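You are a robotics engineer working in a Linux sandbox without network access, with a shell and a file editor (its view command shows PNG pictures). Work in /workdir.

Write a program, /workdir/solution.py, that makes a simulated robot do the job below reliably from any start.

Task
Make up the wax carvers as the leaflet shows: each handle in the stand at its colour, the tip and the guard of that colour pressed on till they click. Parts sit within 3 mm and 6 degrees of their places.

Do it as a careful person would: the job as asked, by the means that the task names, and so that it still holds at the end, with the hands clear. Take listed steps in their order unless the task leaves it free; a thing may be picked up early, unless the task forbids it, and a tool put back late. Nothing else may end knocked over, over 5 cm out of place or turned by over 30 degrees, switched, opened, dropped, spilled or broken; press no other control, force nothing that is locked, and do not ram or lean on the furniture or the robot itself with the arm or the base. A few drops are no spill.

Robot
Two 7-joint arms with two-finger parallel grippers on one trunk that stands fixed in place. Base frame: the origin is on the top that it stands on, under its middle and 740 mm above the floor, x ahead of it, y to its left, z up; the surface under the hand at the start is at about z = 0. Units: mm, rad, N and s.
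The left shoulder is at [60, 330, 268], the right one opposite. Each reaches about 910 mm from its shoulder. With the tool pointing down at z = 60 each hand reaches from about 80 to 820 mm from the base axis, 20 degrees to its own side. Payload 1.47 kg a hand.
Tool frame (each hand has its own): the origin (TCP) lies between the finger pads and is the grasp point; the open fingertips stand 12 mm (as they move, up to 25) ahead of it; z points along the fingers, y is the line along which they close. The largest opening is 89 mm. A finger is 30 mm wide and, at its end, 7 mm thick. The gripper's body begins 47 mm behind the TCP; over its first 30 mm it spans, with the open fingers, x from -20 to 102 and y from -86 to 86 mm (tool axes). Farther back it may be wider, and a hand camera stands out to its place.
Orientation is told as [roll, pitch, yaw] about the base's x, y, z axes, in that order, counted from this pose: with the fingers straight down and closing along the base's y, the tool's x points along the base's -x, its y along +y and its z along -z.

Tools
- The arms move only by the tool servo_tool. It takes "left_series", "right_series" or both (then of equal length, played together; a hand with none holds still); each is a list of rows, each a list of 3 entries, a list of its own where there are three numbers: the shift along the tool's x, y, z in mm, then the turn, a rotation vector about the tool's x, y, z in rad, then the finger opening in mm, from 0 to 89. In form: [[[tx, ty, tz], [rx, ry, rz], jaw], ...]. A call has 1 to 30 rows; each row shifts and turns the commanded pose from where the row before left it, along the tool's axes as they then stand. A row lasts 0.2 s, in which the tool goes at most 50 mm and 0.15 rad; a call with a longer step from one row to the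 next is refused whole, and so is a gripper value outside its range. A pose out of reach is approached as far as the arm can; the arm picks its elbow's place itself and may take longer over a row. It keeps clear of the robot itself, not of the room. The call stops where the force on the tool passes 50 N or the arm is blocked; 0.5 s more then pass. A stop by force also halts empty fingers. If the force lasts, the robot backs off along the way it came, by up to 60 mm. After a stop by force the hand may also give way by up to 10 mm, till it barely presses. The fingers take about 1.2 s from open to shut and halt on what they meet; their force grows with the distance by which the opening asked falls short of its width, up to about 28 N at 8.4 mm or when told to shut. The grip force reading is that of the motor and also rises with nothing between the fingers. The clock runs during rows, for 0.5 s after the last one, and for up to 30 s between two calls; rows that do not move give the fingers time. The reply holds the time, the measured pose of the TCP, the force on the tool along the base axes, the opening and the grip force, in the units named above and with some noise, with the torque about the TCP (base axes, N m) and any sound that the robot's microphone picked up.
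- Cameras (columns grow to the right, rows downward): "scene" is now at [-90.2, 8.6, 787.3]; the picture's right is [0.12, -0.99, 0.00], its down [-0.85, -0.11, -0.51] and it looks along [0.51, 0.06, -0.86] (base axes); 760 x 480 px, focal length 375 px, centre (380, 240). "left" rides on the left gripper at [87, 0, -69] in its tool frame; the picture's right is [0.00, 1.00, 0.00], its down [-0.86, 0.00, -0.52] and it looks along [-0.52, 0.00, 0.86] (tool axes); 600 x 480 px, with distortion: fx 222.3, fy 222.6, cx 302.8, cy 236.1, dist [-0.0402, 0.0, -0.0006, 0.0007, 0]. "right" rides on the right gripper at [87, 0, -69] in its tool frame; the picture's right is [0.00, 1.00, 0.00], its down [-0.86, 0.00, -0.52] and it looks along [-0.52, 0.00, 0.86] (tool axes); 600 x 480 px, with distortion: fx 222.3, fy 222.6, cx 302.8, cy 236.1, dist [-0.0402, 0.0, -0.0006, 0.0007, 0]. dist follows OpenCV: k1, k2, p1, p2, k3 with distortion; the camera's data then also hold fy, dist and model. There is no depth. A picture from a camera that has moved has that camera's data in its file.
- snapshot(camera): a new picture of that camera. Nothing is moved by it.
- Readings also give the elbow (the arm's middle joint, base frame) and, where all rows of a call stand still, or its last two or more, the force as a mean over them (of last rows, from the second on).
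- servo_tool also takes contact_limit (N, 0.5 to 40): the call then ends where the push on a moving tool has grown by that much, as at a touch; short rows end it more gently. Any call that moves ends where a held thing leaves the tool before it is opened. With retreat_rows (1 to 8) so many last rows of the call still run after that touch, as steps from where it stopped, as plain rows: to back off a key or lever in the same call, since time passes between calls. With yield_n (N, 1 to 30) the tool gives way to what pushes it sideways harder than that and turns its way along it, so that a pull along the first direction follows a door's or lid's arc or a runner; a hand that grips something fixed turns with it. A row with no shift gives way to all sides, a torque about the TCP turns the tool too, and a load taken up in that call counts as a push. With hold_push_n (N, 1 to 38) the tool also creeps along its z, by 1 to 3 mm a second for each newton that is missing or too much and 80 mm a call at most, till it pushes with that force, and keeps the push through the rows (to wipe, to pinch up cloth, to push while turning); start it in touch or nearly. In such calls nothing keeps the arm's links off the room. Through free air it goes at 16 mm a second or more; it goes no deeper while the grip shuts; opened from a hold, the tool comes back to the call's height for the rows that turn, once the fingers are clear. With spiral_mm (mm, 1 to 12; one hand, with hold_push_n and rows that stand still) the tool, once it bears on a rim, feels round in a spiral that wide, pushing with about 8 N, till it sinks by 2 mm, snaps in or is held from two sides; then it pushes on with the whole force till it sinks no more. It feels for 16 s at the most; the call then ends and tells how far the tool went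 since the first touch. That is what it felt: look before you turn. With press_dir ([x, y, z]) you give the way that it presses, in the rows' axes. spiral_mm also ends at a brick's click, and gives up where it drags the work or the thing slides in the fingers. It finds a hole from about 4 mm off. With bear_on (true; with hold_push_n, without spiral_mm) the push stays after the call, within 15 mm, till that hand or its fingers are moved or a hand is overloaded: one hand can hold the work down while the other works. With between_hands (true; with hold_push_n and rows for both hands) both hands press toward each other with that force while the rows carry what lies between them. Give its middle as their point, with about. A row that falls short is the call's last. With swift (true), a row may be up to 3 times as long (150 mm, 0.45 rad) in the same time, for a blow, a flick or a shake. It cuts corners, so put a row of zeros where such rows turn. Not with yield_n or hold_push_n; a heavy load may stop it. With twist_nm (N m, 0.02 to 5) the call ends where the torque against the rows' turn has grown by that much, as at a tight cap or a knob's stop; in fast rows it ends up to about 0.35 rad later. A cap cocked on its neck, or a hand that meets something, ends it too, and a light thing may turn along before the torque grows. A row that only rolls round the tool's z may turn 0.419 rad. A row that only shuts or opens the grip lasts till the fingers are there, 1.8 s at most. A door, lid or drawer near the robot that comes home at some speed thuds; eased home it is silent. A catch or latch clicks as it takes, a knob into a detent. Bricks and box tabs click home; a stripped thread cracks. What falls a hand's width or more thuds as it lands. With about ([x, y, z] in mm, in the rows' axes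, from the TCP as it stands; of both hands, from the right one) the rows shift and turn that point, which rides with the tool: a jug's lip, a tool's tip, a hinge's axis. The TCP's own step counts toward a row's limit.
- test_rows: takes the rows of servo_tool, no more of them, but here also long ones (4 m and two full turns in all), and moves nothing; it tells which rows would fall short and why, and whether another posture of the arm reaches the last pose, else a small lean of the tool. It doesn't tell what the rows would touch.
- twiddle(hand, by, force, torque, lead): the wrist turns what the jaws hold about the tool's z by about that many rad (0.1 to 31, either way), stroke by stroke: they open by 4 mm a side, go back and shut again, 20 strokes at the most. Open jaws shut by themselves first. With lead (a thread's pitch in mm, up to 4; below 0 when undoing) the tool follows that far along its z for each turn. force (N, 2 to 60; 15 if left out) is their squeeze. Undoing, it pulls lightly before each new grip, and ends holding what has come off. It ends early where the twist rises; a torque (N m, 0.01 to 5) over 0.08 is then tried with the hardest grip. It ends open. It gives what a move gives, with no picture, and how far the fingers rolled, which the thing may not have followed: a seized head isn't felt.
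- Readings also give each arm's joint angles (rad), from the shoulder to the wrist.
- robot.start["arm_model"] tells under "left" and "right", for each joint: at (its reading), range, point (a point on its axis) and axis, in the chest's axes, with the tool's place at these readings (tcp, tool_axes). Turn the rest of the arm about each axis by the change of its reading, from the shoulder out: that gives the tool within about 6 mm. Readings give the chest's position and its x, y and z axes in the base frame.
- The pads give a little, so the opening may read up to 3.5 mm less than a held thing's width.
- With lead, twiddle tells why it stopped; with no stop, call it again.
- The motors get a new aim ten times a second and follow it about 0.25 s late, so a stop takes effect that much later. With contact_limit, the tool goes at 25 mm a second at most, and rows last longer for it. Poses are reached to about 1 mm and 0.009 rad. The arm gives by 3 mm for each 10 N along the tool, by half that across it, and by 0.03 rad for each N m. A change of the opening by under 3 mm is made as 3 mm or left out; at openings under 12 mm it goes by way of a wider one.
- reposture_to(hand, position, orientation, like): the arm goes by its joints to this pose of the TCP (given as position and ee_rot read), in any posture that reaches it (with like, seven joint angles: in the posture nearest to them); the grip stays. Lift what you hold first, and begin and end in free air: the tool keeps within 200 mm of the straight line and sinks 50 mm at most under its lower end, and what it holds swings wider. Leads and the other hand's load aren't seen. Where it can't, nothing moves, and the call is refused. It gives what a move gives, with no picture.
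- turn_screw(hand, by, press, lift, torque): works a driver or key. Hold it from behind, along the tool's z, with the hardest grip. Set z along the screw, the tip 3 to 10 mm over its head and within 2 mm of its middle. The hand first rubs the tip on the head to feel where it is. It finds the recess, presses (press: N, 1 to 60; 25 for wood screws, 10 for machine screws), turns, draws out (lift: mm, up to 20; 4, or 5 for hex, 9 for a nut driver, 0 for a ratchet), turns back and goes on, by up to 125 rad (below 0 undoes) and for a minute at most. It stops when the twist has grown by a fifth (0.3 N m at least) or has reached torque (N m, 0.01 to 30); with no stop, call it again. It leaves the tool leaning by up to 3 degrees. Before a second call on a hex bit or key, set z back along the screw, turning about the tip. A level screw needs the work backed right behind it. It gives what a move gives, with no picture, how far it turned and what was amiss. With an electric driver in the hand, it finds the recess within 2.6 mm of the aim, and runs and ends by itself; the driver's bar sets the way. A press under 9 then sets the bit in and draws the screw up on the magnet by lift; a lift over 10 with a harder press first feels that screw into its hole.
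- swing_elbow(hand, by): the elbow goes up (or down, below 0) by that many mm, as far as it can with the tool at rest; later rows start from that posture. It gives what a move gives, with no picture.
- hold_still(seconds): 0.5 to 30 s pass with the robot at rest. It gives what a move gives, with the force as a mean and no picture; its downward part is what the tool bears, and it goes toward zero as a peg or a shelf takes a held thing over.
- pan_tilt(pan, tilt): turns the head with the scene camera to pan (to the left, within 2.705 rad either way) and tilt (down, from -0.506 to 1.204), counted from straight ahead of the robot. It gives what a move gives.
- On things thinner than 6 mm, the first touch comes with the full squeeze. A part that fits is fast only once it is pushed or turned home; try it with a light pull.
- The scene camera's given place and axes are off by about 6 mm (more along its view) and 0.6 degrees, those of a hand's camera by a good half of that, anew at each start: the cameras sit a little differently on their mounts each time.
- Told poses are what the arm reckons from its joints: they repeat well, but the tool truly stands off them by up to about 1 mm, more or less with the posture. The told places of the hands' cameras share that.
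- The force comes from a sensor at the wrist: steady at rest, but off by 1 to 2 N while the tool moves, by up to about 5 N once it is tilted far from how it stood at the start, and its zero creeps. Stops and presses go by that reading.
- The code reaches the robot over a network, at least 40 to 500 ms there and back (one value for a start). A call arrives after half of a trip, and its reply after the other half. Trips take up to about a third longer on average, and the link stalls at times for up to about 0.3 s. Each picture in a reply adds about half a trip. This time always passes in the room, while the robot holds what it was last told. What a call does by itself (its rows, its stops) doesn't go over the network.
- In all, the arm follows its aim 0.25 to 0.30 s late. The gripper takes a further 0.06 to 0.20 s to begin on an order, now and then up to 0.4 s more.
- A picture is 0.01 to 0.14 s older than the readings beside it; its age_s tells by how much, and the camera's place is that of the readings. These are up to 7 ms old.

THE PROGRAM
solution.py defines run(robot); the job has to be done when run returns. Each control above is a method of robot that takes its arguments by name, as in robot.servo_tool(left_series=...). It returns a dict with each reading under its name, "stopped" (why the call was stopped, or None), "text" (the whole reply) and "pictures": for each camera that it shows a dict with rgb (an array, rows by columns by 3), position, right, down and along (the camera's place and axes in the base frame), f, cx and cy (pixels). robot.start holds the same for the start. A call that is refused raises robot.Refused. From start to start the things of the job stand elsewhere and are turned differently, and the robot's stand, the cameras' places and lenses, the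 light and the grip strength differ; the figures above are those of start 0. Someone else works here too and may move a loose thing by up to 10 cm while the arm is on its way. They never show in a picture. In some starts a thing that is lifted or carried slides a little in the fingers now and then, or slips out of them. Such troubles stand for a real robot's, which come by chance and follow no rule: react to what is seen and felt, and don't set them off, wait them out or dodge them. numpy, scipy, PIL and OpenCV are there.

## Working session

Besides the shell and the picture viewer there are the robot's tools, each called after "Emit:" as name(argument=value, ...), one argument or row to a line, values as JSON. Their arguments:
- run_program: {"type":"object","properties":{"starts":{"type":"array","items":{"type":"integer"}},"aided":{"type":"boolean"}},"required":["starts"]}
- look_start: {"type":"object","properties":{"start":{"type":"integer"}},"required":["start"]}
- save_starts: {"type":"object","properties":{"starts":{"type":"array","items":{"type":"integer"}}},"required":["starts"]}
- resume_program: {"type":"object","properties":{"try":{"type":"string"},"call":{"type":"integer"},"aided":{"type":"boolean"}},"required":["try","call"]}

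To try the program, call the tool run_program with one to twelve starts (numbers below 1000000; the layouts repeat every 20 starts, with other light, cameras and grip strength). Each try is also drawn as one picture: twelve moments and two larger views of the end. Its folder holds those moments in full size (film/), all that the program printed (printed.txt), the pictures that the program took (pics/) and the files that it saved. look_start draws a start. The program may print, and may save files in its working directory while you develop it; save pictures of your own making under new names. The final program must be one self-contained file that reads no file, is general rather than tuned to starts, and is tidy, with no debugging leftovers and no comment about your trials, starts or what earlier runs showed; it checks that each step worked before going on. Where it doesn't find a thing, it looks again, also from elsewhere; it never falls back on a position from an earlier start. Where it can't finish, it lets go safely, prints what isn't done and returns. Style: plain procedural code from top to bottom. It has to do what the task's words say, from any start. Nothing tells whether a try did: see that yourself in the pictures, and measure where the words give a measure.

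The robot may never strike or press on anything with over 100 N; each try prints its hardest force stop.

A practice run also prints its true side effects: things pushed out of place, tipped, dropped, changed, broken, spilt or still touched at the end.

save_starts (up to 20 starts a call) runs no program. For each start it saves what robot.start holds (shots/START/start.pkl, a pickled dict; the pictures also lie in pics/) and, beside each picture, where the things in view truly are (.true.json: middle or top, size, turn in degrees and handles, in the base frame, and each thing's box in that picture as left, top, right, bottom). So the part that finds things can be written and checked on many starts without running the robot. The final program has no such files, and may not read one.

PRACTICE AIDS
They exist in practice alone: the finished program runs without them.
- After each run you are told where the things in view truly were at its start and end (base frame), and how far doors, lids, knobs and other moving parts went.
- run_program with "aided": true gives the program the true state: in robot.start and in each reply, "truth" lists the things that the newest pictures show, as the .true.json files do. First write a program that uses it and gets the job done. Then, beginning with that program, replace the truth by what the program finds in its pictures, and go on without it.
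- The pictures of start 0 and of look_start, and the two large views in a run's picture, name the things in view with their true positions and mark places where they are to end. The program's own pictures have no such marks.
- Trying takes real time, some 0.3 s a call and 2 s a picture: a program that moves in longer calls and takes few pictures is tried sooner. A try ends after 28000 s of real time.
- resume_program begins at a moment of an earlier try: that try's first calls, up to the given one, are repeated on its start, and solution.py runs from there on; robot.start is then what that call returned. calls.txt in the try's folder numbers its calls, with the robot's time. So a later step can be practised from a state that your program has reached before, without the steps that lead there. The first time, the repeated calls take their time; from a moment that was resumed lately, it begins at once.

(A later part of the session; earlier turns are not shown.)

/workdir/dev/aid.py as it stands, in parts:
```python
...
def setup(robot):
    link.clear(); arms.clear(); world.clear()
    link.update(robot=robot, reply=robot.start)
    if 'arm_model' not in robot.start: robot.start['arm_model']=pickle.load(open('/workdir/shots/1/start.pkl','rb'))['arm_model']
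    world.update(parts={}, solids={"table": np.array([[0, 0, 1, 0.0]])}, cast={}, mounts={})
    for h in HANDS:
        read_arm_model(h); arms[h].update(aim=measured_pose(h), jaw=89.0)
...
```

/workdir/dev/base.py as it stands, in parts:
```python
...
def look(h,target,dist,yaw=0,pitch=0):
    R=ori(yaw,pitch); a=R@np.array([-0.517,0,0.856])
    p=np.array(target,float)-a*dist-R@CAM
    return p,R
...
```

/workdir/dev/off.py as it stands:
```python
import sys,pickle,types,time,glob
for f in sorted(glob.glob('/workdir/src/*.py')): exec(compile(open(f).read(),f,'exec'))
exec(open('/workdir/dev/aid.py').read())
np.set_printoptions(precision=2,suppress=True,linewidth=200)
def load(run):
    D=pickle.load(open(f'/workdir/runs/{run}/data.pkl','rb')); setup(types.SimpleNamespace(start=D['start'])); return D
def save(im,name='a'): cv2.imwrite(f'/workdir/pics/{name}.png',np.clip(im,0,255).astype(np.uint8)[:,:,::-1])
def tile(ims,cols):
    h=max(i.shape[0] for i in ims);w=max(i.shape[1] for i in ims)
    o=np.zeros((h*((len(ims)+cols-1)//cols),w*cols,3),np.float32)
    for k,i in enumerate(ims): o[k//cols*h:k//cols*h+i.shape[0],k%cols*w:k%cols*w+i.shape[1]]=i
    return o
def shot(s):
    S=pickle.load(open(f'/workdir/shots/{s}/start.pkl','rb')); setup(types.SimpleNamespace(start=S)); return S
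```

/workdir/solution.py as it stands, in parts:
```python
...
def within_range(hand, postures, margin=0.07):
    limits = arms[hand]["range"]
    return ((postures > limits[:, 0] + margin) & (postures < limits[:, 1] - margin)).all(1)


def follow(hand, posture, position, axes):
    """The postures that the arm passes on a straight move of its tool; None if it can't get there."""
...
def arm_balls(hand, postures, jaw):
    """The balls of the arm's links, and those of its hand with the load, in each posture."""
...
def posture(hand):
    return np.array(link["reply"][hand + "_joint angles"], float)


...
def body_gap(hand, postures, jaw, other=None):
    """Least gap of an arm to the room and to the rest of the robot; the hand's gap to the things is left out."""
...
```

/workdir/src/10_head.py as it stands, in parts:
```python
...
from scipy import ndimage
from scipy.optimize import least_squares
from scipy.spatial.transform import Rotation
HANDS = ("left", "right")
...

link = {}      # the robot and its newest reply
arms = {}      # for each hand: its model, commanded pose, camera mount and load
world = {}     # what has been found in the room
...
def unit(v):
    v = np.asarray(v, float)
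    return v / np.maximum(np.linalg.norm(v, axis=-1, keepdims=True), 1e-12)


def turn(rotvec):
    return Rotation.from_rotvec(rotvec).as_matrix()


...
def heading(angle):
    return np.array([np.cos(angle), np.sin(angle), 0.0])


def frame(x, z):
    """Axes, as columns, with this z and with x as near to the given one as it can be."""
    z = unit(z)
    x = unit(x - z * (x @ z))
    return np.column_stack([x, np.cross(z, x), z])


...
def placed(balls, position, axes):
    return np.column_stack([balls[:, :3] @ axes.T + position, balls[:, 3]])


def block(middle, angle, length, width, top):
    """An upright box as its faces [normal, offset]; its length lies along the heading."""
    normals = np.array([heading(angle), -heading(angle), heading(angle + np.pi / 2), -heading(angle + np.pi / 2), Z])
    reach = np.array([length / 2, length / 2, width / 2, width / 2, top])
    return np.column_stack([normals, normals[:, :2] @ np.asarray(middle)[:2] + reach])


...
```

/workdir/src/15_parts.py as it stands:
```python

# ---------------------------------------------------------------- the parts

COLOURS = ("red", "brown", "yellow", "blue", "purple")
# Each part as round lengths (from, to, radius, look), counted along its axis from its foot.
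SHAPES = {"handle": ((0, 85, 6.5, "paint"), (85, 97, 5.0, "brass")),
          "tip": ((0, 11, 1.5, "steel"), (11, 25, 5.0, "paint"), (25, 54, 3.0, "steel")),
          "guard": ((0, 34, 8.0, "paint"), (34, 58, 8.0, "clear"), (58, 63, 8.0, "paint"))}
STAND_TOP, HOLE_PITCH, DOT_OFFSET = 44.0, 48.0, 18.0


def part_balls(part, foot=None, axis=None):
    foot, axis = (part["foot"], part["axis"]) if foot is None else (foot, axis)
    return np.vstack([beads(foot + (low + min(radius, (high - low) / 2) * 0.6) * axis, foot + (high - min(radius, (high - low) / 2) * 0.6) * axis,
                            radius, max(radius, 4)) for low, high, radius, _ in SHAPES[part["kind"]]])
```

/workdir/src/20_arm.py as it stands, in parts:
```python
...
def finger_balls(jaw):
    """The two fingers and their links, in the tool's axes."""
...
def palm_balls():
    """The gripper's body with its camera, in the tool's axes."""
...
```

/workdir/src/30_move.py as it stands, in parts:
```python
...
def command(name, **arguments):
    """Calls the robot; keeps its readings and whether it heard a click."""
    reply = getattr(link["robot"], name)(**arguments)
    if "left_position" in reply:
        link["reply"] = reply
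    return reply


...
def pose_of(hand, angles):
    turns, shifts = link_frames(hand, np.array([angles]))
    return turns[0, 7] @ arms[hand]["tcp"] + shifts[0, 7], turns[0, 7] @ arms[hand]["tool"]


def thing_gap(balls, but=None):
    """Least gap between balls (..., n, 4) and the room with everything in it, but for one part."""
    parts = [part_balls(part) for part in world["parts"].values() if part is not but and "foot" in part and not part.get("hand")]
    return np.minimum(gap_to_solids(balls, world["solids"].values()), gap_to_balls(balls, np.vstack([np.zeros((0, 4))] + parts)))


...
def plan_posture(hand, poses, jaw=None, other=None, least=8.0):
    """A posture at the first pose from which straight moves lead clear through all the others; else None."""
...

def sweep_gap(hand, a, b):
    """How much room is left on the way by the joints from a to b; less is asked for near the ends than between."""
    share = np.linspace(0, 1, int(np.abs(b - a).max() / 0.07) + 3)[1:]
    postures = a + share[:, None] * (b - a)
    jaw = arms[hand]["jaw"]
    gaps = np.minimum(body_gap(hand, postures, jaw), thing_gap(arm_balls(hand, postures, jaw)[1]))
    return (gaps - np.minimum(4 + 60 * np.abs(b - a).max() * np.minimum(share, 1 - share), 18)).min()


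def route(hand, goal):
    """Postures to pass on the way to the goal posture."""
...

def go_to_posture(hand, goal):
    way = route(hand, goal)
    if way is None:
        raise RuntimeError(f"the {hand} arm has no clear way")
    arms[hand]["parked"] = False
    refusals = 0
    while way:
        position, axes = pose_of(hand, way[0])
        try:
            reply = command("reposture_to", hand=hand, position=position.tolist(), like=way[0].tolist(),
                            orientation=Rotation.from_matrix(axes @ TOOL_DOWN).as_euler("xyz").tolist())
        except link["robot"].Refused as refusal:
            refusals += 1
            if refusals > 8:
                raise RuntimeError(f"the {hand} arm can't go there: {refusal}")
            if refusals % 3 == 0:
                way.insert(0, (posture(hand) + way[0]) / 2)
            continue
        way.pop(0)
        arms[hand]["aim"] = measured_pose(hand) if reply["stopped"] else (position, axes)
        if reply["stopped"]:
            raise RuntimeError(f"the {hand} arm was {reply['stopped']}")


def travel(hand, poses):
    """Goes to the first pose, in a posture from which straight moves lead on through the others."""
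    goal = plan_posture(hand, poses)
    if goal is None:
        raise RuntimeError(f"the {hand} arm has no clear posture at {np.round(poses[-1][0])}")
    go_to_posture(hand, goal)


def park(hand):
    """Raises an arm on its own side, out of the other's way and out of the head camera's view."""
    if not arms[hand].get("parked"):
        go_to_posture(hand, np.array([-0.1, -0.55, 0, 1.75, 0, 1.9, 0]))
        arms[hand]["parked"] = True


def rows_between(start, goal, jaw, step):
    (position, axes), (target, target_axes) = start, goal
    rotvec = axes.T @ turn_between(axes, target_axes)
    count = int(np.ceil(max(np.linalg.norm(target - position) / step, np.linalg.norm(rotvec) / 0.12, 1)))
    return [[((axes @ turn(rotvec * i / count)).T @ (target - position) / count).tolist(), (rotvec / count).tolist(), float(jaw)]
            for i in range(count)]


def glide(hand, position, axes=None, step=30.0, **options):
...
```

View /workdir/pics/a.png

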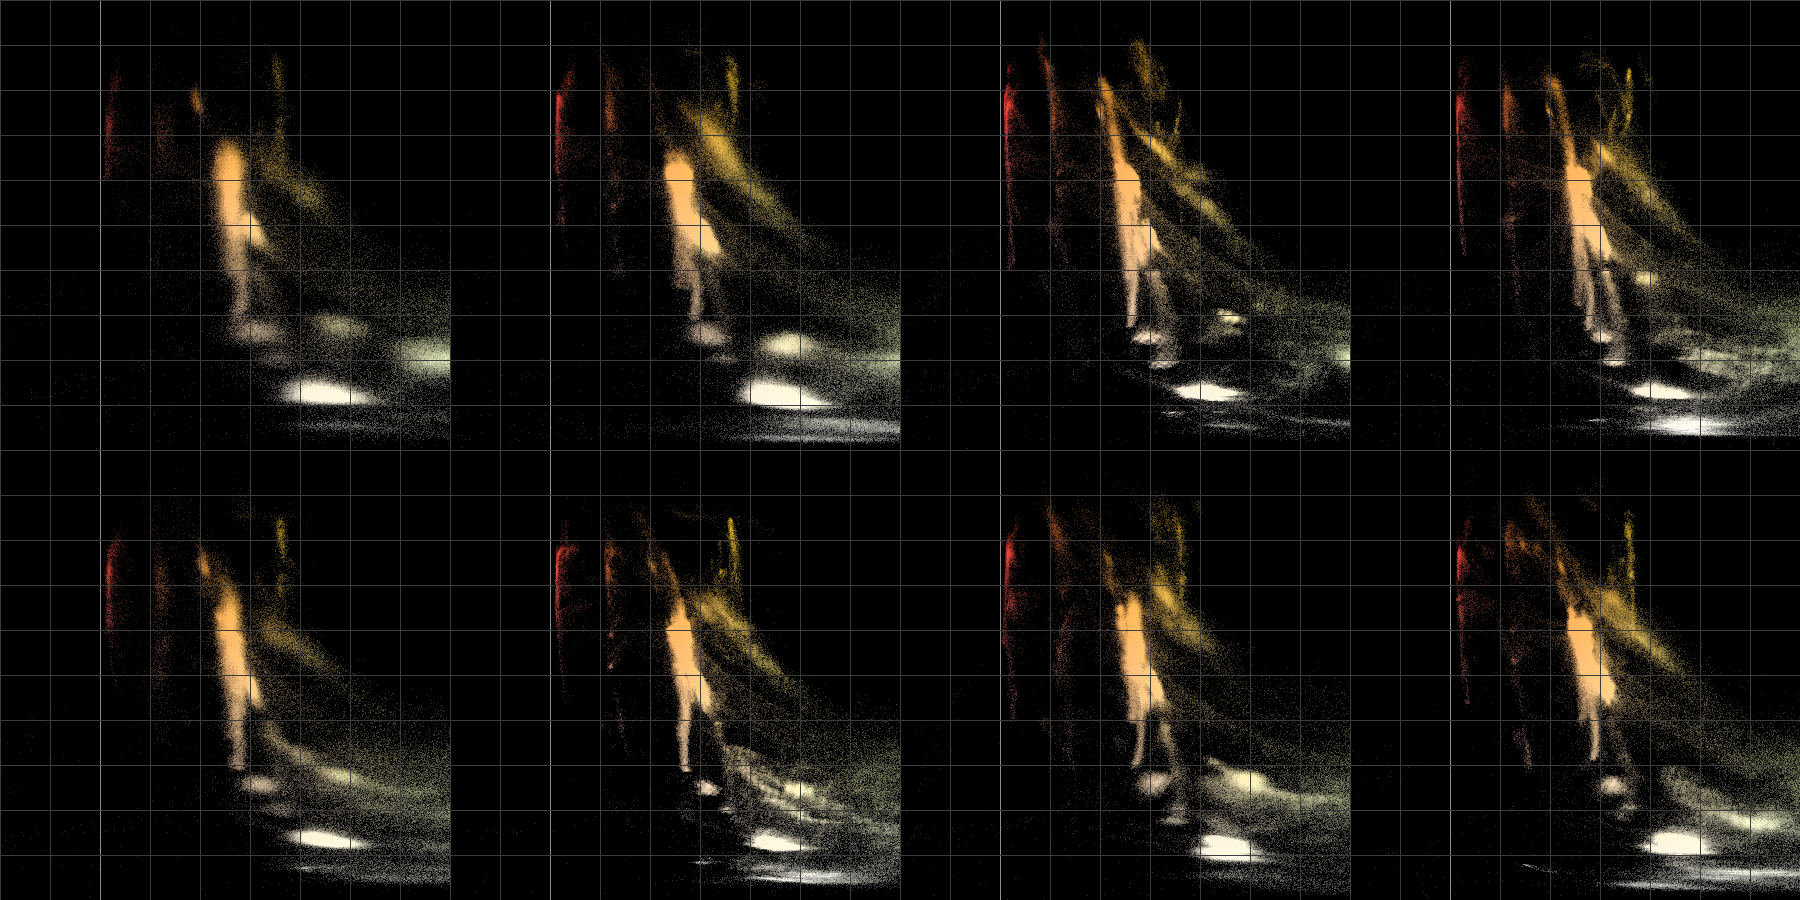

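```bash
cd /workdir && python3 - <<'E'
exec(open('/workdir/dev/off.py').read())
def crop(f,x,y,w=110,h=130,s=4):
    im=cv2.imread(f)[:,:,::-1]; c=im[y-h//2:y+h//2,x-w//2:x+w//2].astype(np.float32)
    return cv2.resize(255*(c/255)**0.7,None,fx=s,fy=s,interpolation=cv2.INTER_CUBIC)
import os
print(sorted(os.listdir('runs/007_start1/pics'))[1::2])
D=pickle.load(open('runs/007_start1/data.pkl','rb'))
ims=[]
for d in D['data']:
    if d['tag'] in('over tip','held','own tip'):
        c=d['pic']['rgb'][150:340,180:420].astype(np.float32); ims.append(cv2.resize(255*(c/255)**0.7,None,fx=2.5,fy=2.5,interpolation=cv2.INTER_CUBIC))
ims.append(crop('runs/006_start1/pics/029_left.png',303,230,150,190,2.5))
ims.append(crop('runs/005_start0/pics/031_right.png',130,170,240,190,2.5))
ims.append(crop('runs/005_start0/pics/031_right.png',330,100,240,190,2.5))
save(tile(ims,3))
E
```

```text
['050_left.png', '052_left.png', '058_left.png', '063_right.png', '064_left.png', '066_right.png', '068_right.png', '071_right.png', '073_right.png', '077_right.png']
```

View /workdir/pics/a.png

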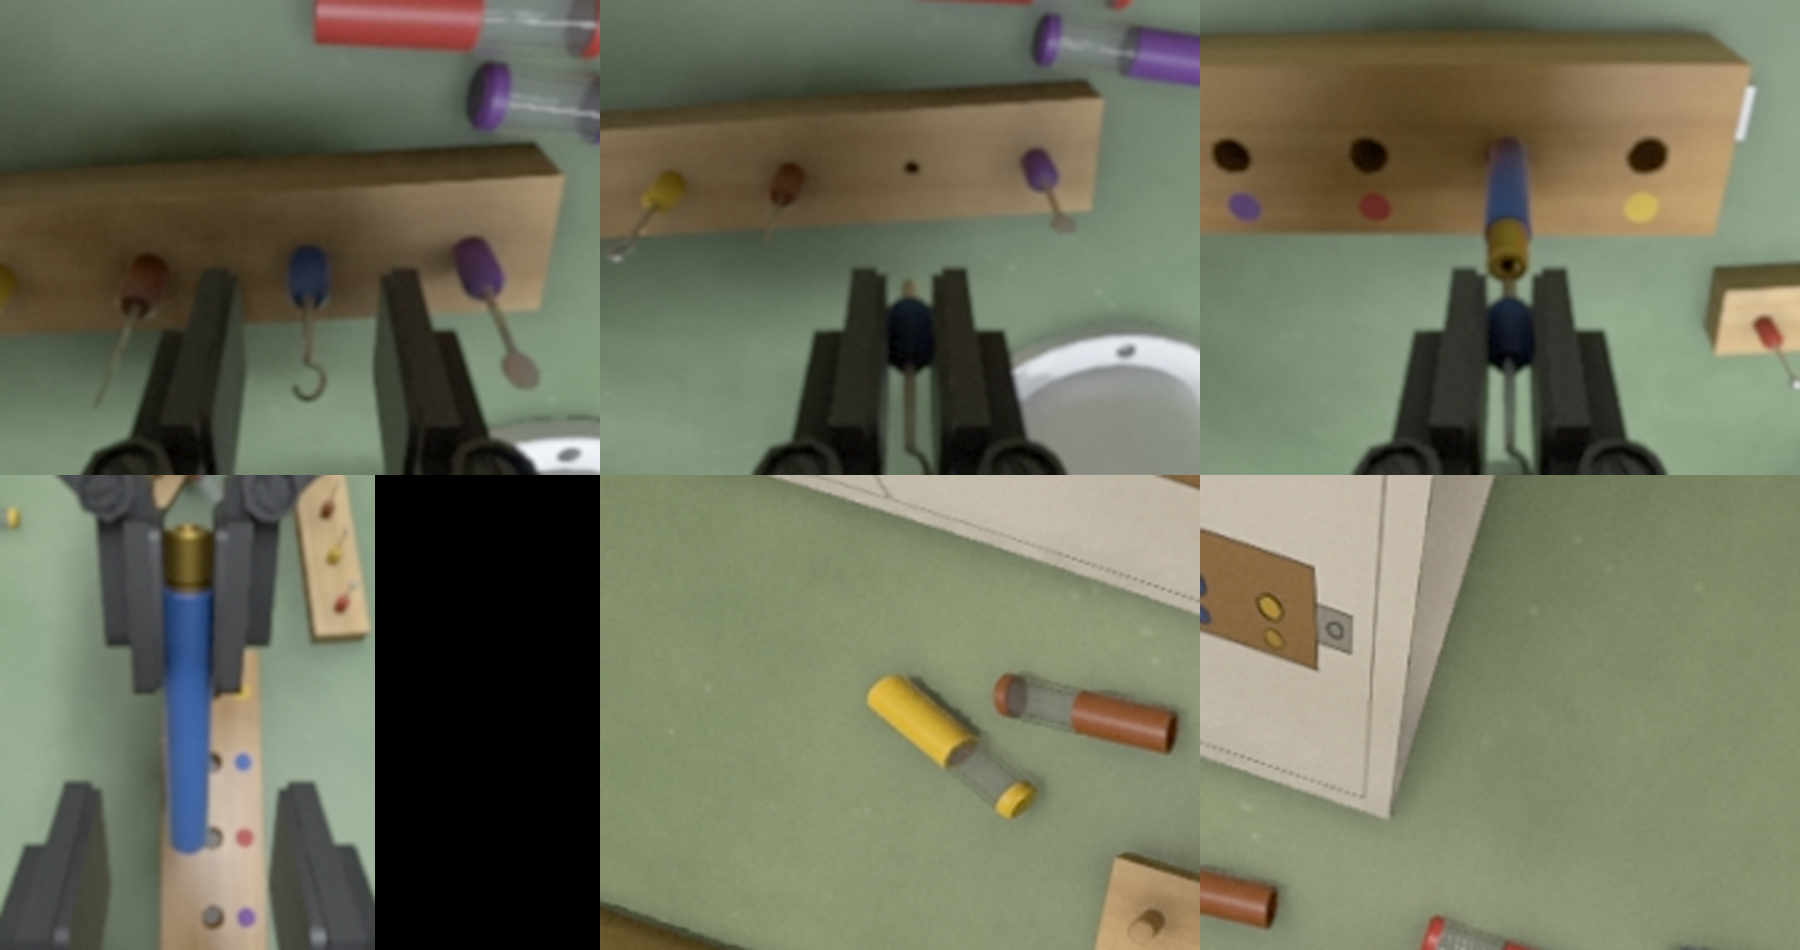

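```bash
cd /workdir && cat > src/40_see.py <<'E'


# ---------------------------------------------------------------- pictures

TABLE_TINT = np.array([-0.15, 0.0, -0.34])   # log of the table's colour against its green
# Hue in linear light (degrees), how far from it still counts, and the least saturation.
LOOKS = {"red": (1, 6.5, 0.3), "brown": (13, 6, 0.33), "wood": (26.5, 7, 0.33), "yellow": (37, 5.5, 0.66),
         "brass": (34, 9, 0.66), "table": (100, 42, 0.13), "blue": (222, 22, 0.33), "purple": (272, 26, 0.3)}


def develop(camera, picture):
    """A picture with its colours balanced on the table and its camera's place corrected."""
    rgb = cv2.GaussianBlur(picture["rgb"].astype(np.float32), (0, 0), 0.6) + 1
    tint = np.log(rgb[::4, ::4] / rgb[::4, ::4, 1:2]).reshape(-1, 3)
    table = (tint[:, 0] < 0) & (tint[:, 2] < -0.15) & (tint.sum(1) < -0.3) & (rgb[::4, ::4, 1].ravel() > 50)
    if table.mean() > 0.1:
        world["casts"].setdefault(camera, []).append(TABLE_TINT - np.median(tint[table], axis=0))
    rgb *= np.exp(np.median(world["casts"].get(camera, [np.zeros(3)]), axis=0))
    view = {"camera": camera, "rgb": rgb, "shares": {}, "lens": np.array(picture.get("dist", np.zeros(5)), float),
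            "hue": cv2.cvtColor((rgb / 255) ** 2.2 * 255, cv2.COLOR_RGB2HSV)[..., 0], "saturation": 1 - rgb.min(2) / rgb.max(2),
            "matrix": np.array([[picture["f"], 0, picture["cx"]], [0, picture.get("fy", picture["f"]), picture["cy"]], [0, 0, 1]]),
            "told": (np.array(picture["position"], float),
                     Rotation.from_matrix(np.column_stack([picture[k] for k in ("right", "down", "along")])).as_matrix())}
    return remounted(view, world["mounts"].get(camera, np.zeros(6)))


def remounted(view, mount):
    """The view with its camera shifted and turned on its mount (in the camera's own axes)."""
    position, axes = view["told"]
    return dict(view, position=position + axes @ mount[:3], axes=axes @ turn(mount[3:]))


def snap(camera):
    return develop(camera, command("snapshot", camera=camera)["pictures"][camera])


def share(view, look):
    """For each pixel, from 0 to 1, how well it has that look."""
    if look not in view["shares"]:
        hue, spread, least = LOOKS[look]
        off = ((view["hue"] - hue + 180) % 360 - 180) / spread
        view["shares"][look] = (np.clip(2.5 - 2 * np.abs(off), 0, 1) * np.clip((view["saturation"] - least) / 0.14 + 0.5, 0, 1)
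                                * np.clip(view["rgb"].max(2) / 10 - 1.2, 0, 1))
    return view["shares"][look]


def project(view, points):
    """Pixels of points; those behind the camera or far beside it land outside the picture."""
    local = (np.asarray(points, float) - view["position"]) @ view["axes"]
    depth = np.maximum(local[..., 2], np.hypot(local[..., 0], local[..., 1]) / 2.4 + 1e-6)
    x, y = local[..., 0] / depth, local[..., 1] / depth
    k1, k2, p1, p2, k3 = view["lens"]
    r2 = x * x + y * y
    gain = 1 + r2 * (k1 + r2 * (k2 + r2 * k3))
    bent = np.stack([x * gain + 2 * p1 * x * y + p2 * (r2 + 2 * x * x), y * gain + p1 * (r2 + 2 * y * y) + 2 * p2 * x * y], -1)
    return bent * np.diag(view["matrix"])[:2] + view["matrix"][:2, 2]


def sight_lines(view, pixels):
    flat = cv2.undistortPoints(np.ascontiguousarray(pixels, float).reshape(-1, 1, 2), view["matrix"], view["lens"])[:, 0]
    return unit(np.column_stack([flat, np.ones(len(flat))]) @ view["axes"].T)


def on_level(view, pixels, z):
    """Where the sight lines through pixels meet a level plane."""
    lines = sight_lines(view, pixels)
    return view["position"] + lines * (z - view["position"][2]) / np.minimum(lines[:, 2:], -1e-3)


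def sample(view, image, points):
    """An image of the view's size, read where it shows a table of points (rows, columns, 3)."""
    return cv2.remap(image, project(view, points).astype(np.float32), None, cv2.INTER_LINEAR)


def level_grid(middle, reach, z, cell):
    """Points on a level plane round a middle; rows go along x and columns along y."""
    x, y = (middle[i] + cell * np.arange(-int(side / cell), int(side / cell) + 1) for i, side in enumerate(np.broadcast_to(reach, 2)))
    return np.stack(np.broadcast_arrays(x[:, None], y[None], float(z)), -1)


def best_match(evidence, grid, angles, reach, pattern, favour=0.0):
    """Slides and turns a pattern(along, aside) of weights over a level map; returns the best score, place and angle."""
    offsets = level_grid((0, 0), reach, 0, grid[1, 0, 0] - grid[0, 0, 0])
    best = (-np.inf, None, None)
    for angle in angles:
        weights = pattern(offsets @ heading(angle), offsets @ heading(angle + np.pi / 2))
        weights = weights / np.where(weights > 0, weights[weights > 0].sum(), -weights[weights < 0].sum())
        scores = cv2.filter2D(evidence.astype(np.float32), -1, weights.astype(np.float32), borderType=cv2.BORDER_CONSTANT) + favour
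        if scores.max() > best[0]:
            best = (scores.max(), grid[np.unravel_index(scores.argmax(), scores.shape)], angle)
    return best


def slab_pattern(length, width, rim):
    def pattern(along, aside):
        outside = np.maximum(np.abs(along) - length / 2, np.abs(aside) - width / 2)
        return np.clip(-outside, -1, 1) * (outside < rim)
    return pattern
E
cat > src/50_room.py <<'E'


# ---------------------------------------------------------------- the room and the stand

def find_room(view):
    """Finds the walls, the leaflet and, roughly, the stand in a picture of the head camera. Returns whether it did."""
    grid = level_grid((380, 0), (520, 1000), 0, 4)
    table = sample(view, share(view, "table"), grid)
    labels, _ = ndimage.label(ndimage.binary_opening(table > 0.5, iterations=2))
    top = grid[np.isin(labels, np.flatnonzero(np.bincount(labels.ravel()) > 1500)[1:])]
    if len(top) == 0:
        return False
    back, left = np.percentile(top[:, :2], 99.8, axis=0)
    world["solids"].update({"back wall": np.array([[-1, 0, 0, 10 - back]]), "left wall": np.array([[0, -1, 0, 10 - left]])})

    tops = level_grid((300, 0), (280, 450), STAND_TOP, 3)
    wood = sample(view, share(view, "wood") - share(view, "table"), tops)
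    score, middle, angle = best_match(wood, tops, np.radians(np.arange(50, 131, 4)), 150, slab_pattern(250, 72, 12))
    world["stand"] = {"middle": middle, "angle": angle}
    world["solids"]["stand"] = block(middle, angle, 290, 90, STAND_TOP)

    def foot_pattern(along, aside):
        near = (np.abs(along) < LEAFLET_WIDTH / 2 + 40) & (np.abs(aside) < 24)
        return near * np.where((np.abs(along) < LEAFLET_WIDTH / 2) & (aside < 0), 1.0, -1.0)
    behind = (grid[..., 0] > middle[0] + 60) & (grid[..., 0] < back - 80) & (np.abs(grid[..., 1] - middle[1]) < 300)
    sheet, foot, angle = best_match(-table, grid, np.radians(np.arange(66, 115, 2)), 260, foot_pattern, behind - 1.0)
    if sheet > 0.4:
        row, away = heading(angle), heading(angle - np.pi / 2)
        face = Z * np.sin(LEAFLET_LEAN) - away * np.cos(LEAFLET_LEAN)
        world["solids"]["leaflet"] = np.array([[*face, face @ foot + 6], [*row, row @ foot + LEAFLET_WIDTH / 2 + 8],
                                               [*-row, LEAFLET_WIDTH / 2 + 8 - row @ foot], [*Z, LEAFLET_HEIGHT], [*away, away @ foot + 200]])
    link["dbg"] = (score, sheet, foot, angle, back, left)
    return score > 0.9
E
sed -i 's/^STAND_TOP, HOLE_PITCH, DOT_OFFSET.*/&\nLEAFLET_WIDTH, LEAFLET_HEIGHT, LEAFLET_LEAN = 420.0, 270.0, np.radians(24)/' src/15_parts.py
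sed -i 's/cast={}/casts={}/' dev/aid.py
cat > dev/t_room.py <<'E'
exec(open('/workdir/dev/off.py').read())
import json
ims=[]
for s in range(40):
    S=shot(s); t=time.time(); v=develop('scene',S['pictures']['scene']); ok=find_room(v); t=time.time()-t
    sc,sh,foot,ang,back,left=link['dbg']; st=world['stand']
    T=[x for c in('scene','left','right') for x in json.load(open(f'shots/{s}/pics/000_{c}.true.json'))['things'] if x['name']=='carver set leaflet']
    tl=''
    if T:
        a=np.radians(T[0]['yaw']+90); f=np.array(T[0]['centre'])-96*heading(a); tl=f"err {(foot-f)[:2]} {np.degrees(ang-a)-90:.0f}"
    print(s,ok,f'{sc:.2f}',st['middle'][:2],f"{np.degrees(st['angle']):.0f} sheet {sh:.2f}",foot[:2]-st['middle'][:2],tl,'walls',back-st['middle'][0],left-st['middle'][1],f'{t:.1f}s')
E
python3 dev/t_room.py
```

```text
0 True 1.71 [240.   3.] 90 sheet 0.87 [232.  -3.] err [0.99 0.32] 1 walls 444.0 585.0 0.3s
1 True 1.56 [288.  51.] 90 sheet 0.84 [196. -31.]  walls 444.0 581.0 0.2s
2 True 1.59 [294.  45.] 90 sheet 0.86 [190.  27.] err [  8.99 -10.68] 1 walls 454.0 587.0 0.2s
3 True 1.54 [309. -48.] 90 sheet 0.89 [231. -36.]  walls 459.0 596.0 0.2s
4 True 1.69 [297.  12.] 90 sheet 0.82 [147.  76.]  walls 455.0 584.0 0.2s
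5 True 1.66 [192.  54.] 90 sheet 0.87 [220.  62.] err [3.99 2.68] 1 walls 444.0 578.0 0.2s
6 True 1.76 [135.   0.] 90 sheet 0.90 [225.  -8.] err [-6.13 -4.02] 1 walls 445.0 580.0 0.2s
7 True 1.57 [297.  54.] 90 sheet 0.88 [239.  -2.]  walls 455.0 594.0 0.2s
8 True 1.74 [192. 159.] 90 sheet 0.89 [220. 105.] err [ 1.94 11.65] 0 walls 440.0 585.0 0.3s
9 True 1.70 [192.  -9.] 90 sheet 0.87 [220.  73.] err [ 4.63 -7.63] -1 walls 448.0 581.0 0.2s
10 True 1.63 [294.  48.] 90 sheet 0.84 [218.  24.]  walls 450.0 588.0 0.2s
11 True 1.57 [291.  51.] 90 sheet 0.90 [201. 133.] err [4.82 7.98] 1 walls 457.0 589.0 0.2s
12 True 1.62 [297.  57.] 90 sheet 0.86 [199.  75.] err [12.24  4.32] -1 walls 447.0 583.0 0.2s
13 True 1.56 [282.  54.] 90 sheet 0.82 [230.  62.] err [-5.01  5.68] 1 walls 446.0 582.0 0.2s
14 True 1.59 [291.  57.] 90 sheet 0.84 [221.   7.] err [ 4.99 12.32] -1 walls 449.0 591.0 0.2s
15 True 1.66 [285.  36.] 90 sheet 0.92 [223.  52.] err [ -5.06 -15.65] 0 walls 447.0 572.0 0.2s
16 True 1.67 [192. -60.] 90 sheet 0.87 [204.   4.] err [ -1.13 -11.02] 1 walls 448.0 572.0 0.3s
17 True 1.64 [294.  54.] 90 sheet 0.84 [194.  -2.]  walls 454.0 582.0 0.2s
18 True 1.74 [189.  57.] 90 sheet 0.84 [219. -17.] err [2.99 7.68] -1 walls 443.0 583.0 0.2s
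19 True 1.65 [294. -54.] 90 sheet 0.89 [238.   2.]  walls 446.0 578.0 0.2s
20 True 1.68 [243.   9.] 90 sheet 0.88 [233.  -1.]  walls 449.0 583.0 0.2s
21 True 1.53 [288.  48.] 90 sheet 0.82 [196. -32.]  walls 448.0 584.0 0.2s
22 True 1.64 [297.  51.] 90 sheet 0.82 [187.  37.] err [8.99 5.32] 1 walls 451.0 585.0 0.2s
23 True 1.60 [294. -57.] 90 sheet 0.89 [230. -31.]  walls 466.0 593.0 0.2s
24 True 1.64 [297.  -3.] 90 sheet 0.90 [147.  79.] err [11.94  0.35] 0 walls 455.0 587.0 0.2s
25 True 1.64 [189.  57.] 90 sheet 0.88 [219.  63.] err [-0.01  6.68] 1 walls 447.0 583.0 0.2s
26 True 1.74 [144.  -6.] 90 sheet 0.83 [228.  -6.] err [ 5.87 -8.02] -1 walls 444.0 578.0 0.2s
27 True 1.61 [285.  45.] 90 sheet 0.89 [235.  -1.] err [-3. -6.] 0 walls 443.0 579.0 0.2s
28 True 1.70 [192. 153.] 90 sheet 0.84 [224. 103.] err [5.94 3.65] 0 walls 444.0 587.0 0.2s
29 True 1.72 [189. -15.] 90 sheet 0.88 [219.  71.] err [  0.63 -15.63] 1 walls 447.0 579.0 0.2s
30 True 1.66 [294.  63.] 90 sheet 0.89 [222.  25.]  walls 450.0 593.0 0.2s
31 True 1.44 [306.  66.] 90 sheet 0.84 [206. 130.]  walls 462.0 610.0 0.2s
32 True 1.64 [288.  51.] 90 sheet 0.88 [196.  77.] err [0.24 0.32] -1 walls 440.0 581.0 0.2s
33 True 1.62 [297.  45.] 90 sheet 0.84 [227.  59.] err [ 6.99 -6.32] 1 walls 451.0 575.0 0.2s
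34 True 1.68 [285.  57.] 90 sheet 0.84 [219.   7.]  walls 443.0 579.0 0.2s
35 True 1.63 [300.  54.] 90 sheet 0.85 [228.  54.] err [14.94  4.35] 0 walls 456.0 590.0 0.2s
36 True 1.66 [192. -48.] 90 sheet 0.88 [212.   8.] err [6.87 4.98] -1 walls 448.0 588.0 0.2s
37 True 1.65 [282.  45.] 90 sheet 0.85 [194.  -5.]  walls 442.0 579.0 0.2s
38 True 1.71 [201.  69.] 90 sheet 0.85 [223. -17.] err [18.99 19.68] 1 walls 455.0 595.0 0.2s
39 True 1.63 [300. -48.] 90 sheet 0.90 [244.   0.]  walls 452.0 592.0 0.2s
```

```bash
cd /workdir && python3 - <<'E'
s=open('src/30_move.py').read()
s=s.replace('''def go_to_posture(hand, goal):
    way = route(hand, goal)
    if way is None:
        raise RuntimeError(f"the {hand} arm has no clear way")
''','''def go_to_posture(hand, goal):
    """Returns False, without a move, if there is no clear way."""
    way = None if goal is None else route(hand, goal)
    if way is None:
        return False
''')
s=s.replace('''            raise RuntimeError(f"the {hand} arm was {reply['stopped']}")


def travel''','''            raise RuntimeError(f"the {hand} arm was {reply['stopped']}")
    return True


def travel''')
old=s[s.index('def travel('):s.index('def rows_between')]
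s=s.replace(old,'''def travel(hand, poses):
    """Goes to the first pose, in a posture from which straight moves lead on through the others. Returns whether it could."""
    return go_to_posture(hand, plan_posture(hand, poses))


def park(hand):
    """Raises an arm on its own side, out of the other's way and out of the head camera's view."""
    if not arms[hand].get("parked"):
        if not go_to_posture(hand, np.array([-0.1, -0.55, 0, 1.75, 0, 1.9, 0])):
            raise RuntimeError(f"the {hand} arm has no clear way up")
        arms[hand]["parked"] = True


def outward(hand, place):
    """The heading from an arm's foot to a place."""
    return np.arctan2(*(place - arms[hand]["points"][0])[1::-1])


def hand_balls(hand, pose, jaw=None):
    return placed(np.vstack([palm_balls(), finger_balls(arms[hand]["jaw"] if jaw is None else jaw), arms[hand]["load"]]), *pose)


''')
open('src/30_move.py','w').write(s)
s=open('src/40_see.py').read()
s=s.replace('''def share(view''','''def look_at(hand, place, distance, swing=0.0, lean=0.0):
    """A hand's picture of a place, or None. At no swing the camera is on the far side; with lean it looks more steeply down."""
    for further, change in [(further, change) for change in (0, 0.4, -0.4, 0.9, -0.9, 1.5, -1.5) for further in (0, 50, 110)]:
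        for slant in (lean, 0.0, -0.35):
            axes = frame(heading(outward(hand, place) + swing + change), -Z) @ turn(slant * Y)
            pose = (place - axes @ ((distance + further) * CAMERA_AIM + CAMERA_AT), axes)
            if thing_gap(hand_balls(hand, pose)) > 22 and travel(hand, [pose]):
                return snap(hand)
    return None


def share(view''')
s=s.replace('''# Hue in linear''','''CAMERA_AT, CAMERA_AIM = np.array([87.0, 0.0, -69.0]), np.array([-0.37, 0.0, 0.93])   # in the tool's axes; the aim clears the fingers
# Hue in linear''')
open('src/40_see.py','w').write(s)
E
cat >> src/50_room.py <<'E'


def stand_holes(middle, angle):
    return np.array([middle[0], middle[1], STAND_TOP]) + np.outer(np.arange(-2, 3) * HOLE_PITCH, heading(angle))


def spots(view, grid, span):
    """How much the colour on a level grid differs from that all round."""
    rgb = np.clip(sample(view, view["rgb"], grid), 0, 254).astype(np.uint8)
    return np.abs(np.log((rgb + 8.0) / (cv2.medianBlur(rgb, span) + 8.0))).sum(2)


def hole_pixels(view):
    """The pixels of the middles of the stand's five holes, or None."""
    def pattern(along, aside):
        beside = np.abs(along) - np.clip(np.round(np.abs(along) / HOLE_PITCH), 0, 2) * HOLE_PITCH
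        edge = np.minimum(np.hypot(beside, aside), np.hypot(beside, aside - DOT_OFFSET)) - 6.5
        return np.clip(-edge, -1, 1) * (edge < 4)
    stand = world["stand"]
    grid = level_grid(stand["middle"], (110, 180), STAND_TOP, 1.5)
    near = np.linalg.norm(grid - stand["middle"], axis=-1) < 50
    score, middle, angle = best_match(np.minimum(spots(view, grid, 19), 1), grid, stand["angle"] + np.radians(np.arange(-5, 5.1, 1)), 110, pattern, near - 1.0)
    if score < 0.25:
        return None
    holes = stand_holes(middle, angle)
    for hole in holes:
        for _ in range(3):
            patch = level_grid(hole, 11, STAND_TOP, 0.25)
            rgb, radius = sample(view, view["rgb"], patch), np.linalg.norm(patch - hole, axis=-1)
            differs = np.linalg.norm(rgb - np.median(rgb[(radius > 9) & (radius < 11)], axis=0), axis=-1)
            labels, count = ndimage.label((differs > 0.5 * np.percentile(differs[radius < 6], 80)) & (radius < 9.5))
            if count:
                hole[:] = patch[ndimage.binary_fill_holes(labels == 1 + np.argmax(np.bincount(labels.ravel())[1:]))].mean(0)
    return project(view, holes)


def fit_mount(views, stand_known=False):
    """Works out how a camera sits on its mount, and where it sees the stand, from its views of the holes. None if they disagree."""
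    seen = [(view, pixels) for view, pixels in ((view, hole_pixels(view)) for view in views) if pixels is not None]
    stand = world["stand"]
    rough = np.r_[stand["middle"][:2], stand["angle"]]

    def misses(guess):
        holes = stand_holes(guess[:2], guess[2])
        return np.r_[np.ravel([project(remounted(view, guess[3:]), holes) - pixels for view, pixels in seen]),
                     guess[3:] * 0.3 / [4, 4, 8, 0.008, 0.008, 0.008], (guess[:3] - rough) * [1, 1, 100] * (10 if stand_known else 0.001)]
    if len(seen) < (1 if stand_known else 3):
        return None
    fit = least_squares(misses, np.r_[rough, np.zeros(6)], loss="soft_l1", f_scale=0.4, x_scale=[1, 1, 0.01, 1, 1, 1, 0.005, 0.005, 0.005])
    link["dbg"] = (len(seen), np.percentile(np.abs(fit.fun[:-9]), [50, 75, 95]))
    return fit.x if np.percentile(np.abs(fit.fun[:-9]), 75) < 0.8 else None


def calibrate(hand):
    """Looks at the stand from several sides to learn the hand camera's true place and the stand's. Returns the views."""
    views = []
    for distance, swing in ((165, 0), (190, 1.3), (190, -1.3), (330, 0), (230, 0.7), (230, -0.7), (260, 1.8), (260, -1.8)):
        view = look_at(hand, world["stand"]["middle"], distance, swing)
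        views += [view] if view else []
        fit = fit_mount(views) if len(views) >= 4 else None
        if fit is not None:
            world["mounts"][hand], arms[hand]["holes"] = fit[3:], stand_holes(fit[:2], fit[2])
            world["stand"].update(middle=arms[hand]["holes"][2], angle=fit[2])
            world["solids"]["stand"] = block(fit[:2], fit[2], 254, 64, STAND_TOP)
            return [remounted(view, fit[3:]) for view in views]
    raise RuntimeError(f"the {hand} camera doesn't find the stand's holes")


def read_dots(views):
    """Which hole goes with which colour, from the dots in front of the holes."""
    stand = world["stand"]
    dots = stand_holes(stand["middle"], stand["angle"]) + DOT_OFFSET * heading(stand["angle"] + np.pi / 2)
    patches = np.array([level_grid(dot, 2.5, STAND_TOP, 1.25).reshape(-1, 3) for dot in dots])
    hues = np.hstack([cv2.cvtColor((sample(view, view["rgb"], patches) / 255) ** 2.2, cv2.COLOR_RGB2HSV)[..., 0] for view in views])
    off = np.array([np.median(np.abs((hues - LOOKS[colour][0] + 180) % 360 - 180), axis=1) / LOOKS[colour][1] for colour in COLOURS])
    order = linear_sum_assignment(off)[1]
    if off[np.arange(5), order].max() > 2:
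        raise RuntimeError("the stand's colour dots can't be read")
    world["hole"] = dict(zip(COLOURS, order))
E
sed -i 's/^from scipy.optimize import least_squares/from scipy.optimize import least_squares, linear_sum_assignment/' src/10_head.py
cat > dev/t_cal.py <<'E'
exec(open('/workdir/dev/off.py').read())
for run in ('005_start0','005_start1','005_start6','005_start16'):
    D=load(run); find_room(develop('scene',D['start']['pictures']['scene'])); rough=dict(world['stand'])
    for h in HANDS:
        world['stand']=dict(rough)
        V=[develop(h,d['pic']) for d in D['data'] if d['cam']==h and d['tag'].startswith('stand')]
        t=time.time(); f=fit_mount(V); print(run,h,len(V),link['dbg'],None if f is None else (f[:2],np.degrees(f[2]).round(2),f[3:6],np.degrees(f[6:])),round(time.time()-t,1))
        if f is not None:
            st=dict(middle=np.r_[f[:2],44],angle=f[2]); world['stand']=st; read_dots([remounted(v,f[3:]) for v in V]); print('  ',[int(i) for i in world['hole'].values()])
    world['stand']=st
    f=fit_mount([develop('scene',D['data'][0]['pic'])],True); print('  scene',link['dbg'],None if f is None else (f[3:6],np.degrees(f[6:])))
E
python3 dev/t_cal.py
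```

```text
005_start0 left 4 (4, array([0.1 , 0.17, 0.35])) (array([245.04,  -0.45]), np.float64(90.15), array([0.43, 0.94, 1.07]), array([-0.06,  0.32, -0.27])) 0.2
   [2, 4, 0, 1, 3]
005_start0 right 4 (4, array([0.08, 0.15, 0.36])) (array([244.72,   0.54]), np.float64(89.84), array([ 1.11, -1.38,  2.99]), array([ 0.05, -0.1 , -0.06])) 0.2
   [2, 4, 0, 1, 3]
  scene (1, array([0.04, 0.05, 0.06])) (array([ 0.81, -0.35, -3.19]), array([ 0.04,  0.13, -0.27]))
005_start1 left 4 (4, array([0.17, 0.35, 0.62])) (array([295.01,  49.68]), np.float64(90.01), array([0.27, 0.93, 6.11]), array([-0.59, -0.11, -0.12])) 0.2
   [2, 4, 0, 1, 3]
005_start1 right 4 (4, array([0.13, 0.21, 0.42])) (array([295.08,  49.14]), np.float64(89.91), array([ 2.98, -1.36, -9.94]), array([-0.18, -0.41,  0.1 ])) 0.2
   [2, 4, 0, 1, 3]
  scene (1, array([0.04, 0.07, 0.07])) (array([ 0.39, -0.78, -5.98]), array([ 0.15,  0.02, -0.25]))
005_start6 left 4 (4, array([0.13, 0.21, 0.54])) (array([145.37,  -0.04]), np.float64(90.08), array([ 0.72,  1.54, -5.86]), array([-0.59,  0.19, -0.02])) 0.2
   [2, 4, 0, 1, 3]
005_start6 right 4 (3, array([0.12, 0.27, 0.62])) (array([145.24,  -0.24]), np.float64(90.25), array([ 0.03, -6.05, 11.37]), array([-0.72, -0.22, -0.2 ])) 0.2
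   [2, 4, 0, 1, 3]
  scene (1, array([0.04, 0.05, 0.09])) (array([-0.05, -2.03, -1.78]), array([ 0.39, -0.02,  0.05]))
005_start16 left 4 (4, array([0.1 , 0.19, 0.35])) (array([194.62, -50.67]), np.float64(90.19), array([0.91, 0.9 , 3.17]), array([-0.18, -0.28, -0.  ])) 0.2
   [2, 4, 0, 1, 3]
005_start16 right 4 (4, array([0.11, 0.19, 0.45])) (array([195.16, -50.21]), np.float64(90.27), array([ 2.2 , -1.89, -4.09]), array([-0.43,  0.17, -0.42])) 0.2
   [2, 4, 0, 1, 3]
  scene (1, array([0.06, 0.09, 0.11])) (array([ -2.12,  -0.19, -15.11]), array([-0.01, -0.41,  0.4 ]))
```

```bash
cd /workdir && cat > dev/exp7.py <<'E'
def run(robot):
    setup(robot)
    data=[]; tag=['']
    raw=robot.snapshot
    def snapshot(camera):
        r=raw(camera=camera); data.append(dict(tag=tag[0],cam=camera,pic=r['pictures'][camera],truth=r['truth'],reply={k:v for k,v in link['reply'].items() if k not in('pictures','truth')})); return r
    class R:
        def __getattr__(s,n): return snapshot if n=='snapshot' else getattr(robot,n)
    link['robot']=R()
    try:
        assert find_room(develop('scene',robot.start['pictures']['scene']))
        world['solids']['clutter']=np.array([[0,0,1,50.]])
        for h in HANDS: park(h)
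        tag[0]='parked'; snap('scene')
        for h,sg in zip(HANDS,(1,-1)):
            tag[0]='stand'; calibrate(h); print(h,world['stand']['middle'].round(1),world['mounts'][h].round(3),link['dbg'])
            tag[0]='survey'
            for p in ((330,190*sg,0),(300,390*sg,0)):
                if look_at(h,np.array(p,float),330,0,0.25) is None: print('no survey',p)
            park(h)
        things={(t['name'],tuple(t['centre'])) for d in data for t in d['truth']}
        G=sorted(c for n,c in things if n=='tip guard'); H=sorted(c for n,c in things if n.endswith('handle')); P=sorted(c for n,c in things if n.endswith(' tip'))
        print(len(G),len(H),len(P))
        tag[0]='close'
        for h,cs in (('left',H[2:3]),('right',G[::2]+P[2:3])):
            for c in cs:
                for sw in (0.6,-0.6):
                    if look_at(h,np.array(c,float),155,sw) is None: print('no close',c)
            park(h)
    finally:
        pickle.dump(dict(data=data,start=robot.start,mounts=world['mounts'],stand=world.get('stand')),open('data.pkl','wb'))
E
cat src/[1-5]*.py dev/aid.py dev/exp7.py > solution.py; cat > dev/t_park.py <<'E'
exec(open('/workdir/dev/off.py').read())
for s in range(40):
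    S=shot(s); find_room(develop('scene',S['pictures']['scene'])); link['reply']=dict(S); out=[]
    world['solids']['clutter']=np.array([[0,0,1,50.]])
    for h in HANDS:
        q=np.array([-0.1, -0.55, 0, 1.75, 0, 1.9, 0]); g=body_gap(h,posture(h)[None],89)[0]; w=route(h,q); out.append((round(g),None if w is None else len(w)))
        if w is None: print(posture(h))
        link['reply'][h+'_joint angles']=q
    print(s,out,end='; ')
E
python3 dev/t_park.py
```

```text
0 [(126, 1), (169, 1)]; 1 [(103, 1), (170, 1)]; 2 [(98, 1), (170, 1)]; 3 [(102, 1), (170, 1)]; 4 [(66, 1), (170, 1)]; 5 [(94, 1), (152, 1)]; 6 [(36, 1), (141, 1)]; 7 [(61, 1), (170, 1)]; 8 [(97, 2), (50, 1)]; 9 [(103, 1), (159, 1)]; 10 [(49, 1), (170, 1)]; 11 [(82, 1), (170, 1)]; 12 [(128, 1), (170, 1)]; 13 [(145, 1), (170, 1)]; 14 [(154, 1), (170, 1)]; 15 [(104, 1), (170, 1)]; 16 [(72, 1), (170, 1)]; 17 [(120, 1), (170, 1)]; 18 [(110, 1), (170, 1)]; 19 [(97, 1), (170, 1)]; 20 [(38, 1), (170, 1)]; 21 [(146, 1), (170, 1)]; 22 [(31, 1), (170, 1)]; 23 [(77, 1), (170, 1)]; 24 [(133, 1), (170, 1)]; 25 [(106, 1), (151, 1)]; [-1.48  0.58  1.79  1.98 -0.59  1.35 -2.64]
26 [(130, 1), (17, None)]; 27 [(54, 1), (170, 1)]; 28 [(161, 1), (120, 1)]; 29 [(130, 1), (170, 1)]; 30 [(110, 1), (170, 1)]; 31 [(170, 1), (170, 1)]; 32 [(149, 1), (170, 1)]; 33 [(80, 1), (170, 1)]; 34 [(102, 1), (170, 1)]; 35 [(138, 1), (170, 1)]; 36 [(99, 1), (170, 1)]; 37 [(85, 1), (170, 1)]; 38 [(73, 1), (170, 1)]; 39 [(85, 1), (170, 1)]; 
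```

```bash
cd /workdir && python3 - <<'E'
s=open('src/30_move.py').read()
old=s[s.index('def sweep_gap('):s.index('def go_to_posture')]
s=s.replace(old,'''def sweep_is_clear(hand, a, b):
    """Whether the way by the joints from a to b leaves room enough; near its ends, no more is asked for than there is."""
    span = np.abs(b - a).max()
    share = np.linspace(0, 1, int(span / 0.07) + 3)
    postures, jaw = a + share[:, None] * (b - a), arms[hand]["jaw"]
    gaps = np.minimum(body_gap(hand, postures, jaw), thing_gap(arm_balls(hand, postures, jaw)[1]))
    asked = np.minimum(np.minimum(gaps[0] + 12 * span * share, gaps[-1] + 12 * span * (1 - share)) - 2, 20)
    return gaps[-1] > 3 and (gaps >= asked).all()


def route(hand, goal):
    """Postures to pass on the way to the goal posture, or None."""
    start = posture(hand)
    if sweep_is_clear(hand, start, goal):
        return [goal]
    raised = [follow(hand, end, pose_of(hand, end)[0] + rise * Z, pose_of(hand, end)[1]) for rise in (50, 120) for end in (start, goal)]
    vias = [passed[-1] for passed in raised if passed is not None]
    vias += [np.array([swing, lean, 0, bend, 0, np.pi - lean - bend, (start[6] + goal[6]) / 2])
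             for swing in ((start[0] + goal[0]) / 2, start[0], goal[0], 0.0) for lean, bend in ((-0.5, 2.0), (-0.7, 2.3), (-0.2, 1.6), (-0.7, 1.6))]
    vias += list(start + DICE.uniform(0, 1, (40, 7)) * (goal - start) + DICE.normal(0, 0.25, (40, 7)))
    vias, jaw = np.array(vias), arms[hand]["jaw"]
    vias = vias[within_range(hand, vias) & (np.minimum(body_gap(hand, vias, jaw), thing_gap(arm_balls(hand, vias, jaw)[1])) > 22)]
    vias = vias[np.argsort(np.linalg.norm(vias - start, axis=1) + np.linalg.norm(vias - goal, axis=1))]
    outs, ins = [], []
    for via in vias:
        leaves, arrives = sweep_is_clear(hand, start, via), sweep_is_clear(hand, via, goal)
        if leaves and arrives:
            return [via, goal]
        outs, ins = outs + [via] * bool(leaves), ins + [via] * bool(arrives)
    return next(([a, b, goal] for a in outs[:6] for b in ins[:6] if sweep_is_clear(hand, a, b)), None)


''')
open('src/30_move.py','w').write(s)
s=open('src/10_head.py').read()
s=s.replace("\nlink = {}","DICE = np.random.default_rng(0)\n\nlink = {}")
open('src/10_head.py','w').write(s)
E
python3 dev/t_park.py; cat src/[1-5]*.py dev/aid.py dev/exp7.py > solution.py
```

```text
0 [(126, 1), (169, 1)]; 1 [(103, 1), (170, 1)]; 2 [(98, 1), (170, 1)]; 3 [(102, 1), (170, 1)]; 4 [(66, 1), (170, 1)]; 5 [(94, 1), (152, 1)]; 6 [(36, 2), (141, 1)]; 7 [(61, 1), (170, 1)]; 8 [(97, 2), (50, 1)]; 9 [(103, 1), (159, 1)]; 10 [(49, 1), (170, 1)]; 11 [(82, 1), (170, 1)]; 12 [(128, 1), (170, 1)]; 13 [(145, 1), (170, 1)]; 14 [(154, 1), (170, 1)]; 15 [(104, 1), (170, 1)]; 16 [(72, 1), (170, 1)]; 17 [(120, 1), (170, 1)]; 18 [(110, 1), (170, 1)]; 19 [(97, 1), (170, 1)]; 20 [(38, 1), (170, 1)]; 21 [(146, 1), (170, 1)]; 22 [(31, 1), (170, 1)]; 23 [(77, 1), (170, 1)]; 24 [(133, 1), (170, 1)]; 25 [(106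, 1), (151, 1)]; 26 [(130, 1), (17, 2)]; 27 [(54, 1), (170, 1)]; 28 [(161, 1), (120, 1)]; 29 [(130, 1), (170, 1)]; 30 [(110, 1), (170, 1)]; 31 [(170, 1), (170, 1)]; 32 [(149, 1), (170, 1)]; 33 [(80, 1), (170, 1)]; 34 [(102, 1), (170, 1)]; 35 [(138, 1), (170, 1)]; 36 [(99, 1), (170, 1)]; 37 [(85, 1), (170, 1)]; 38 [(73, 1), (170, 1)]; 39 [(85, 1), (170, 1)]; 
```

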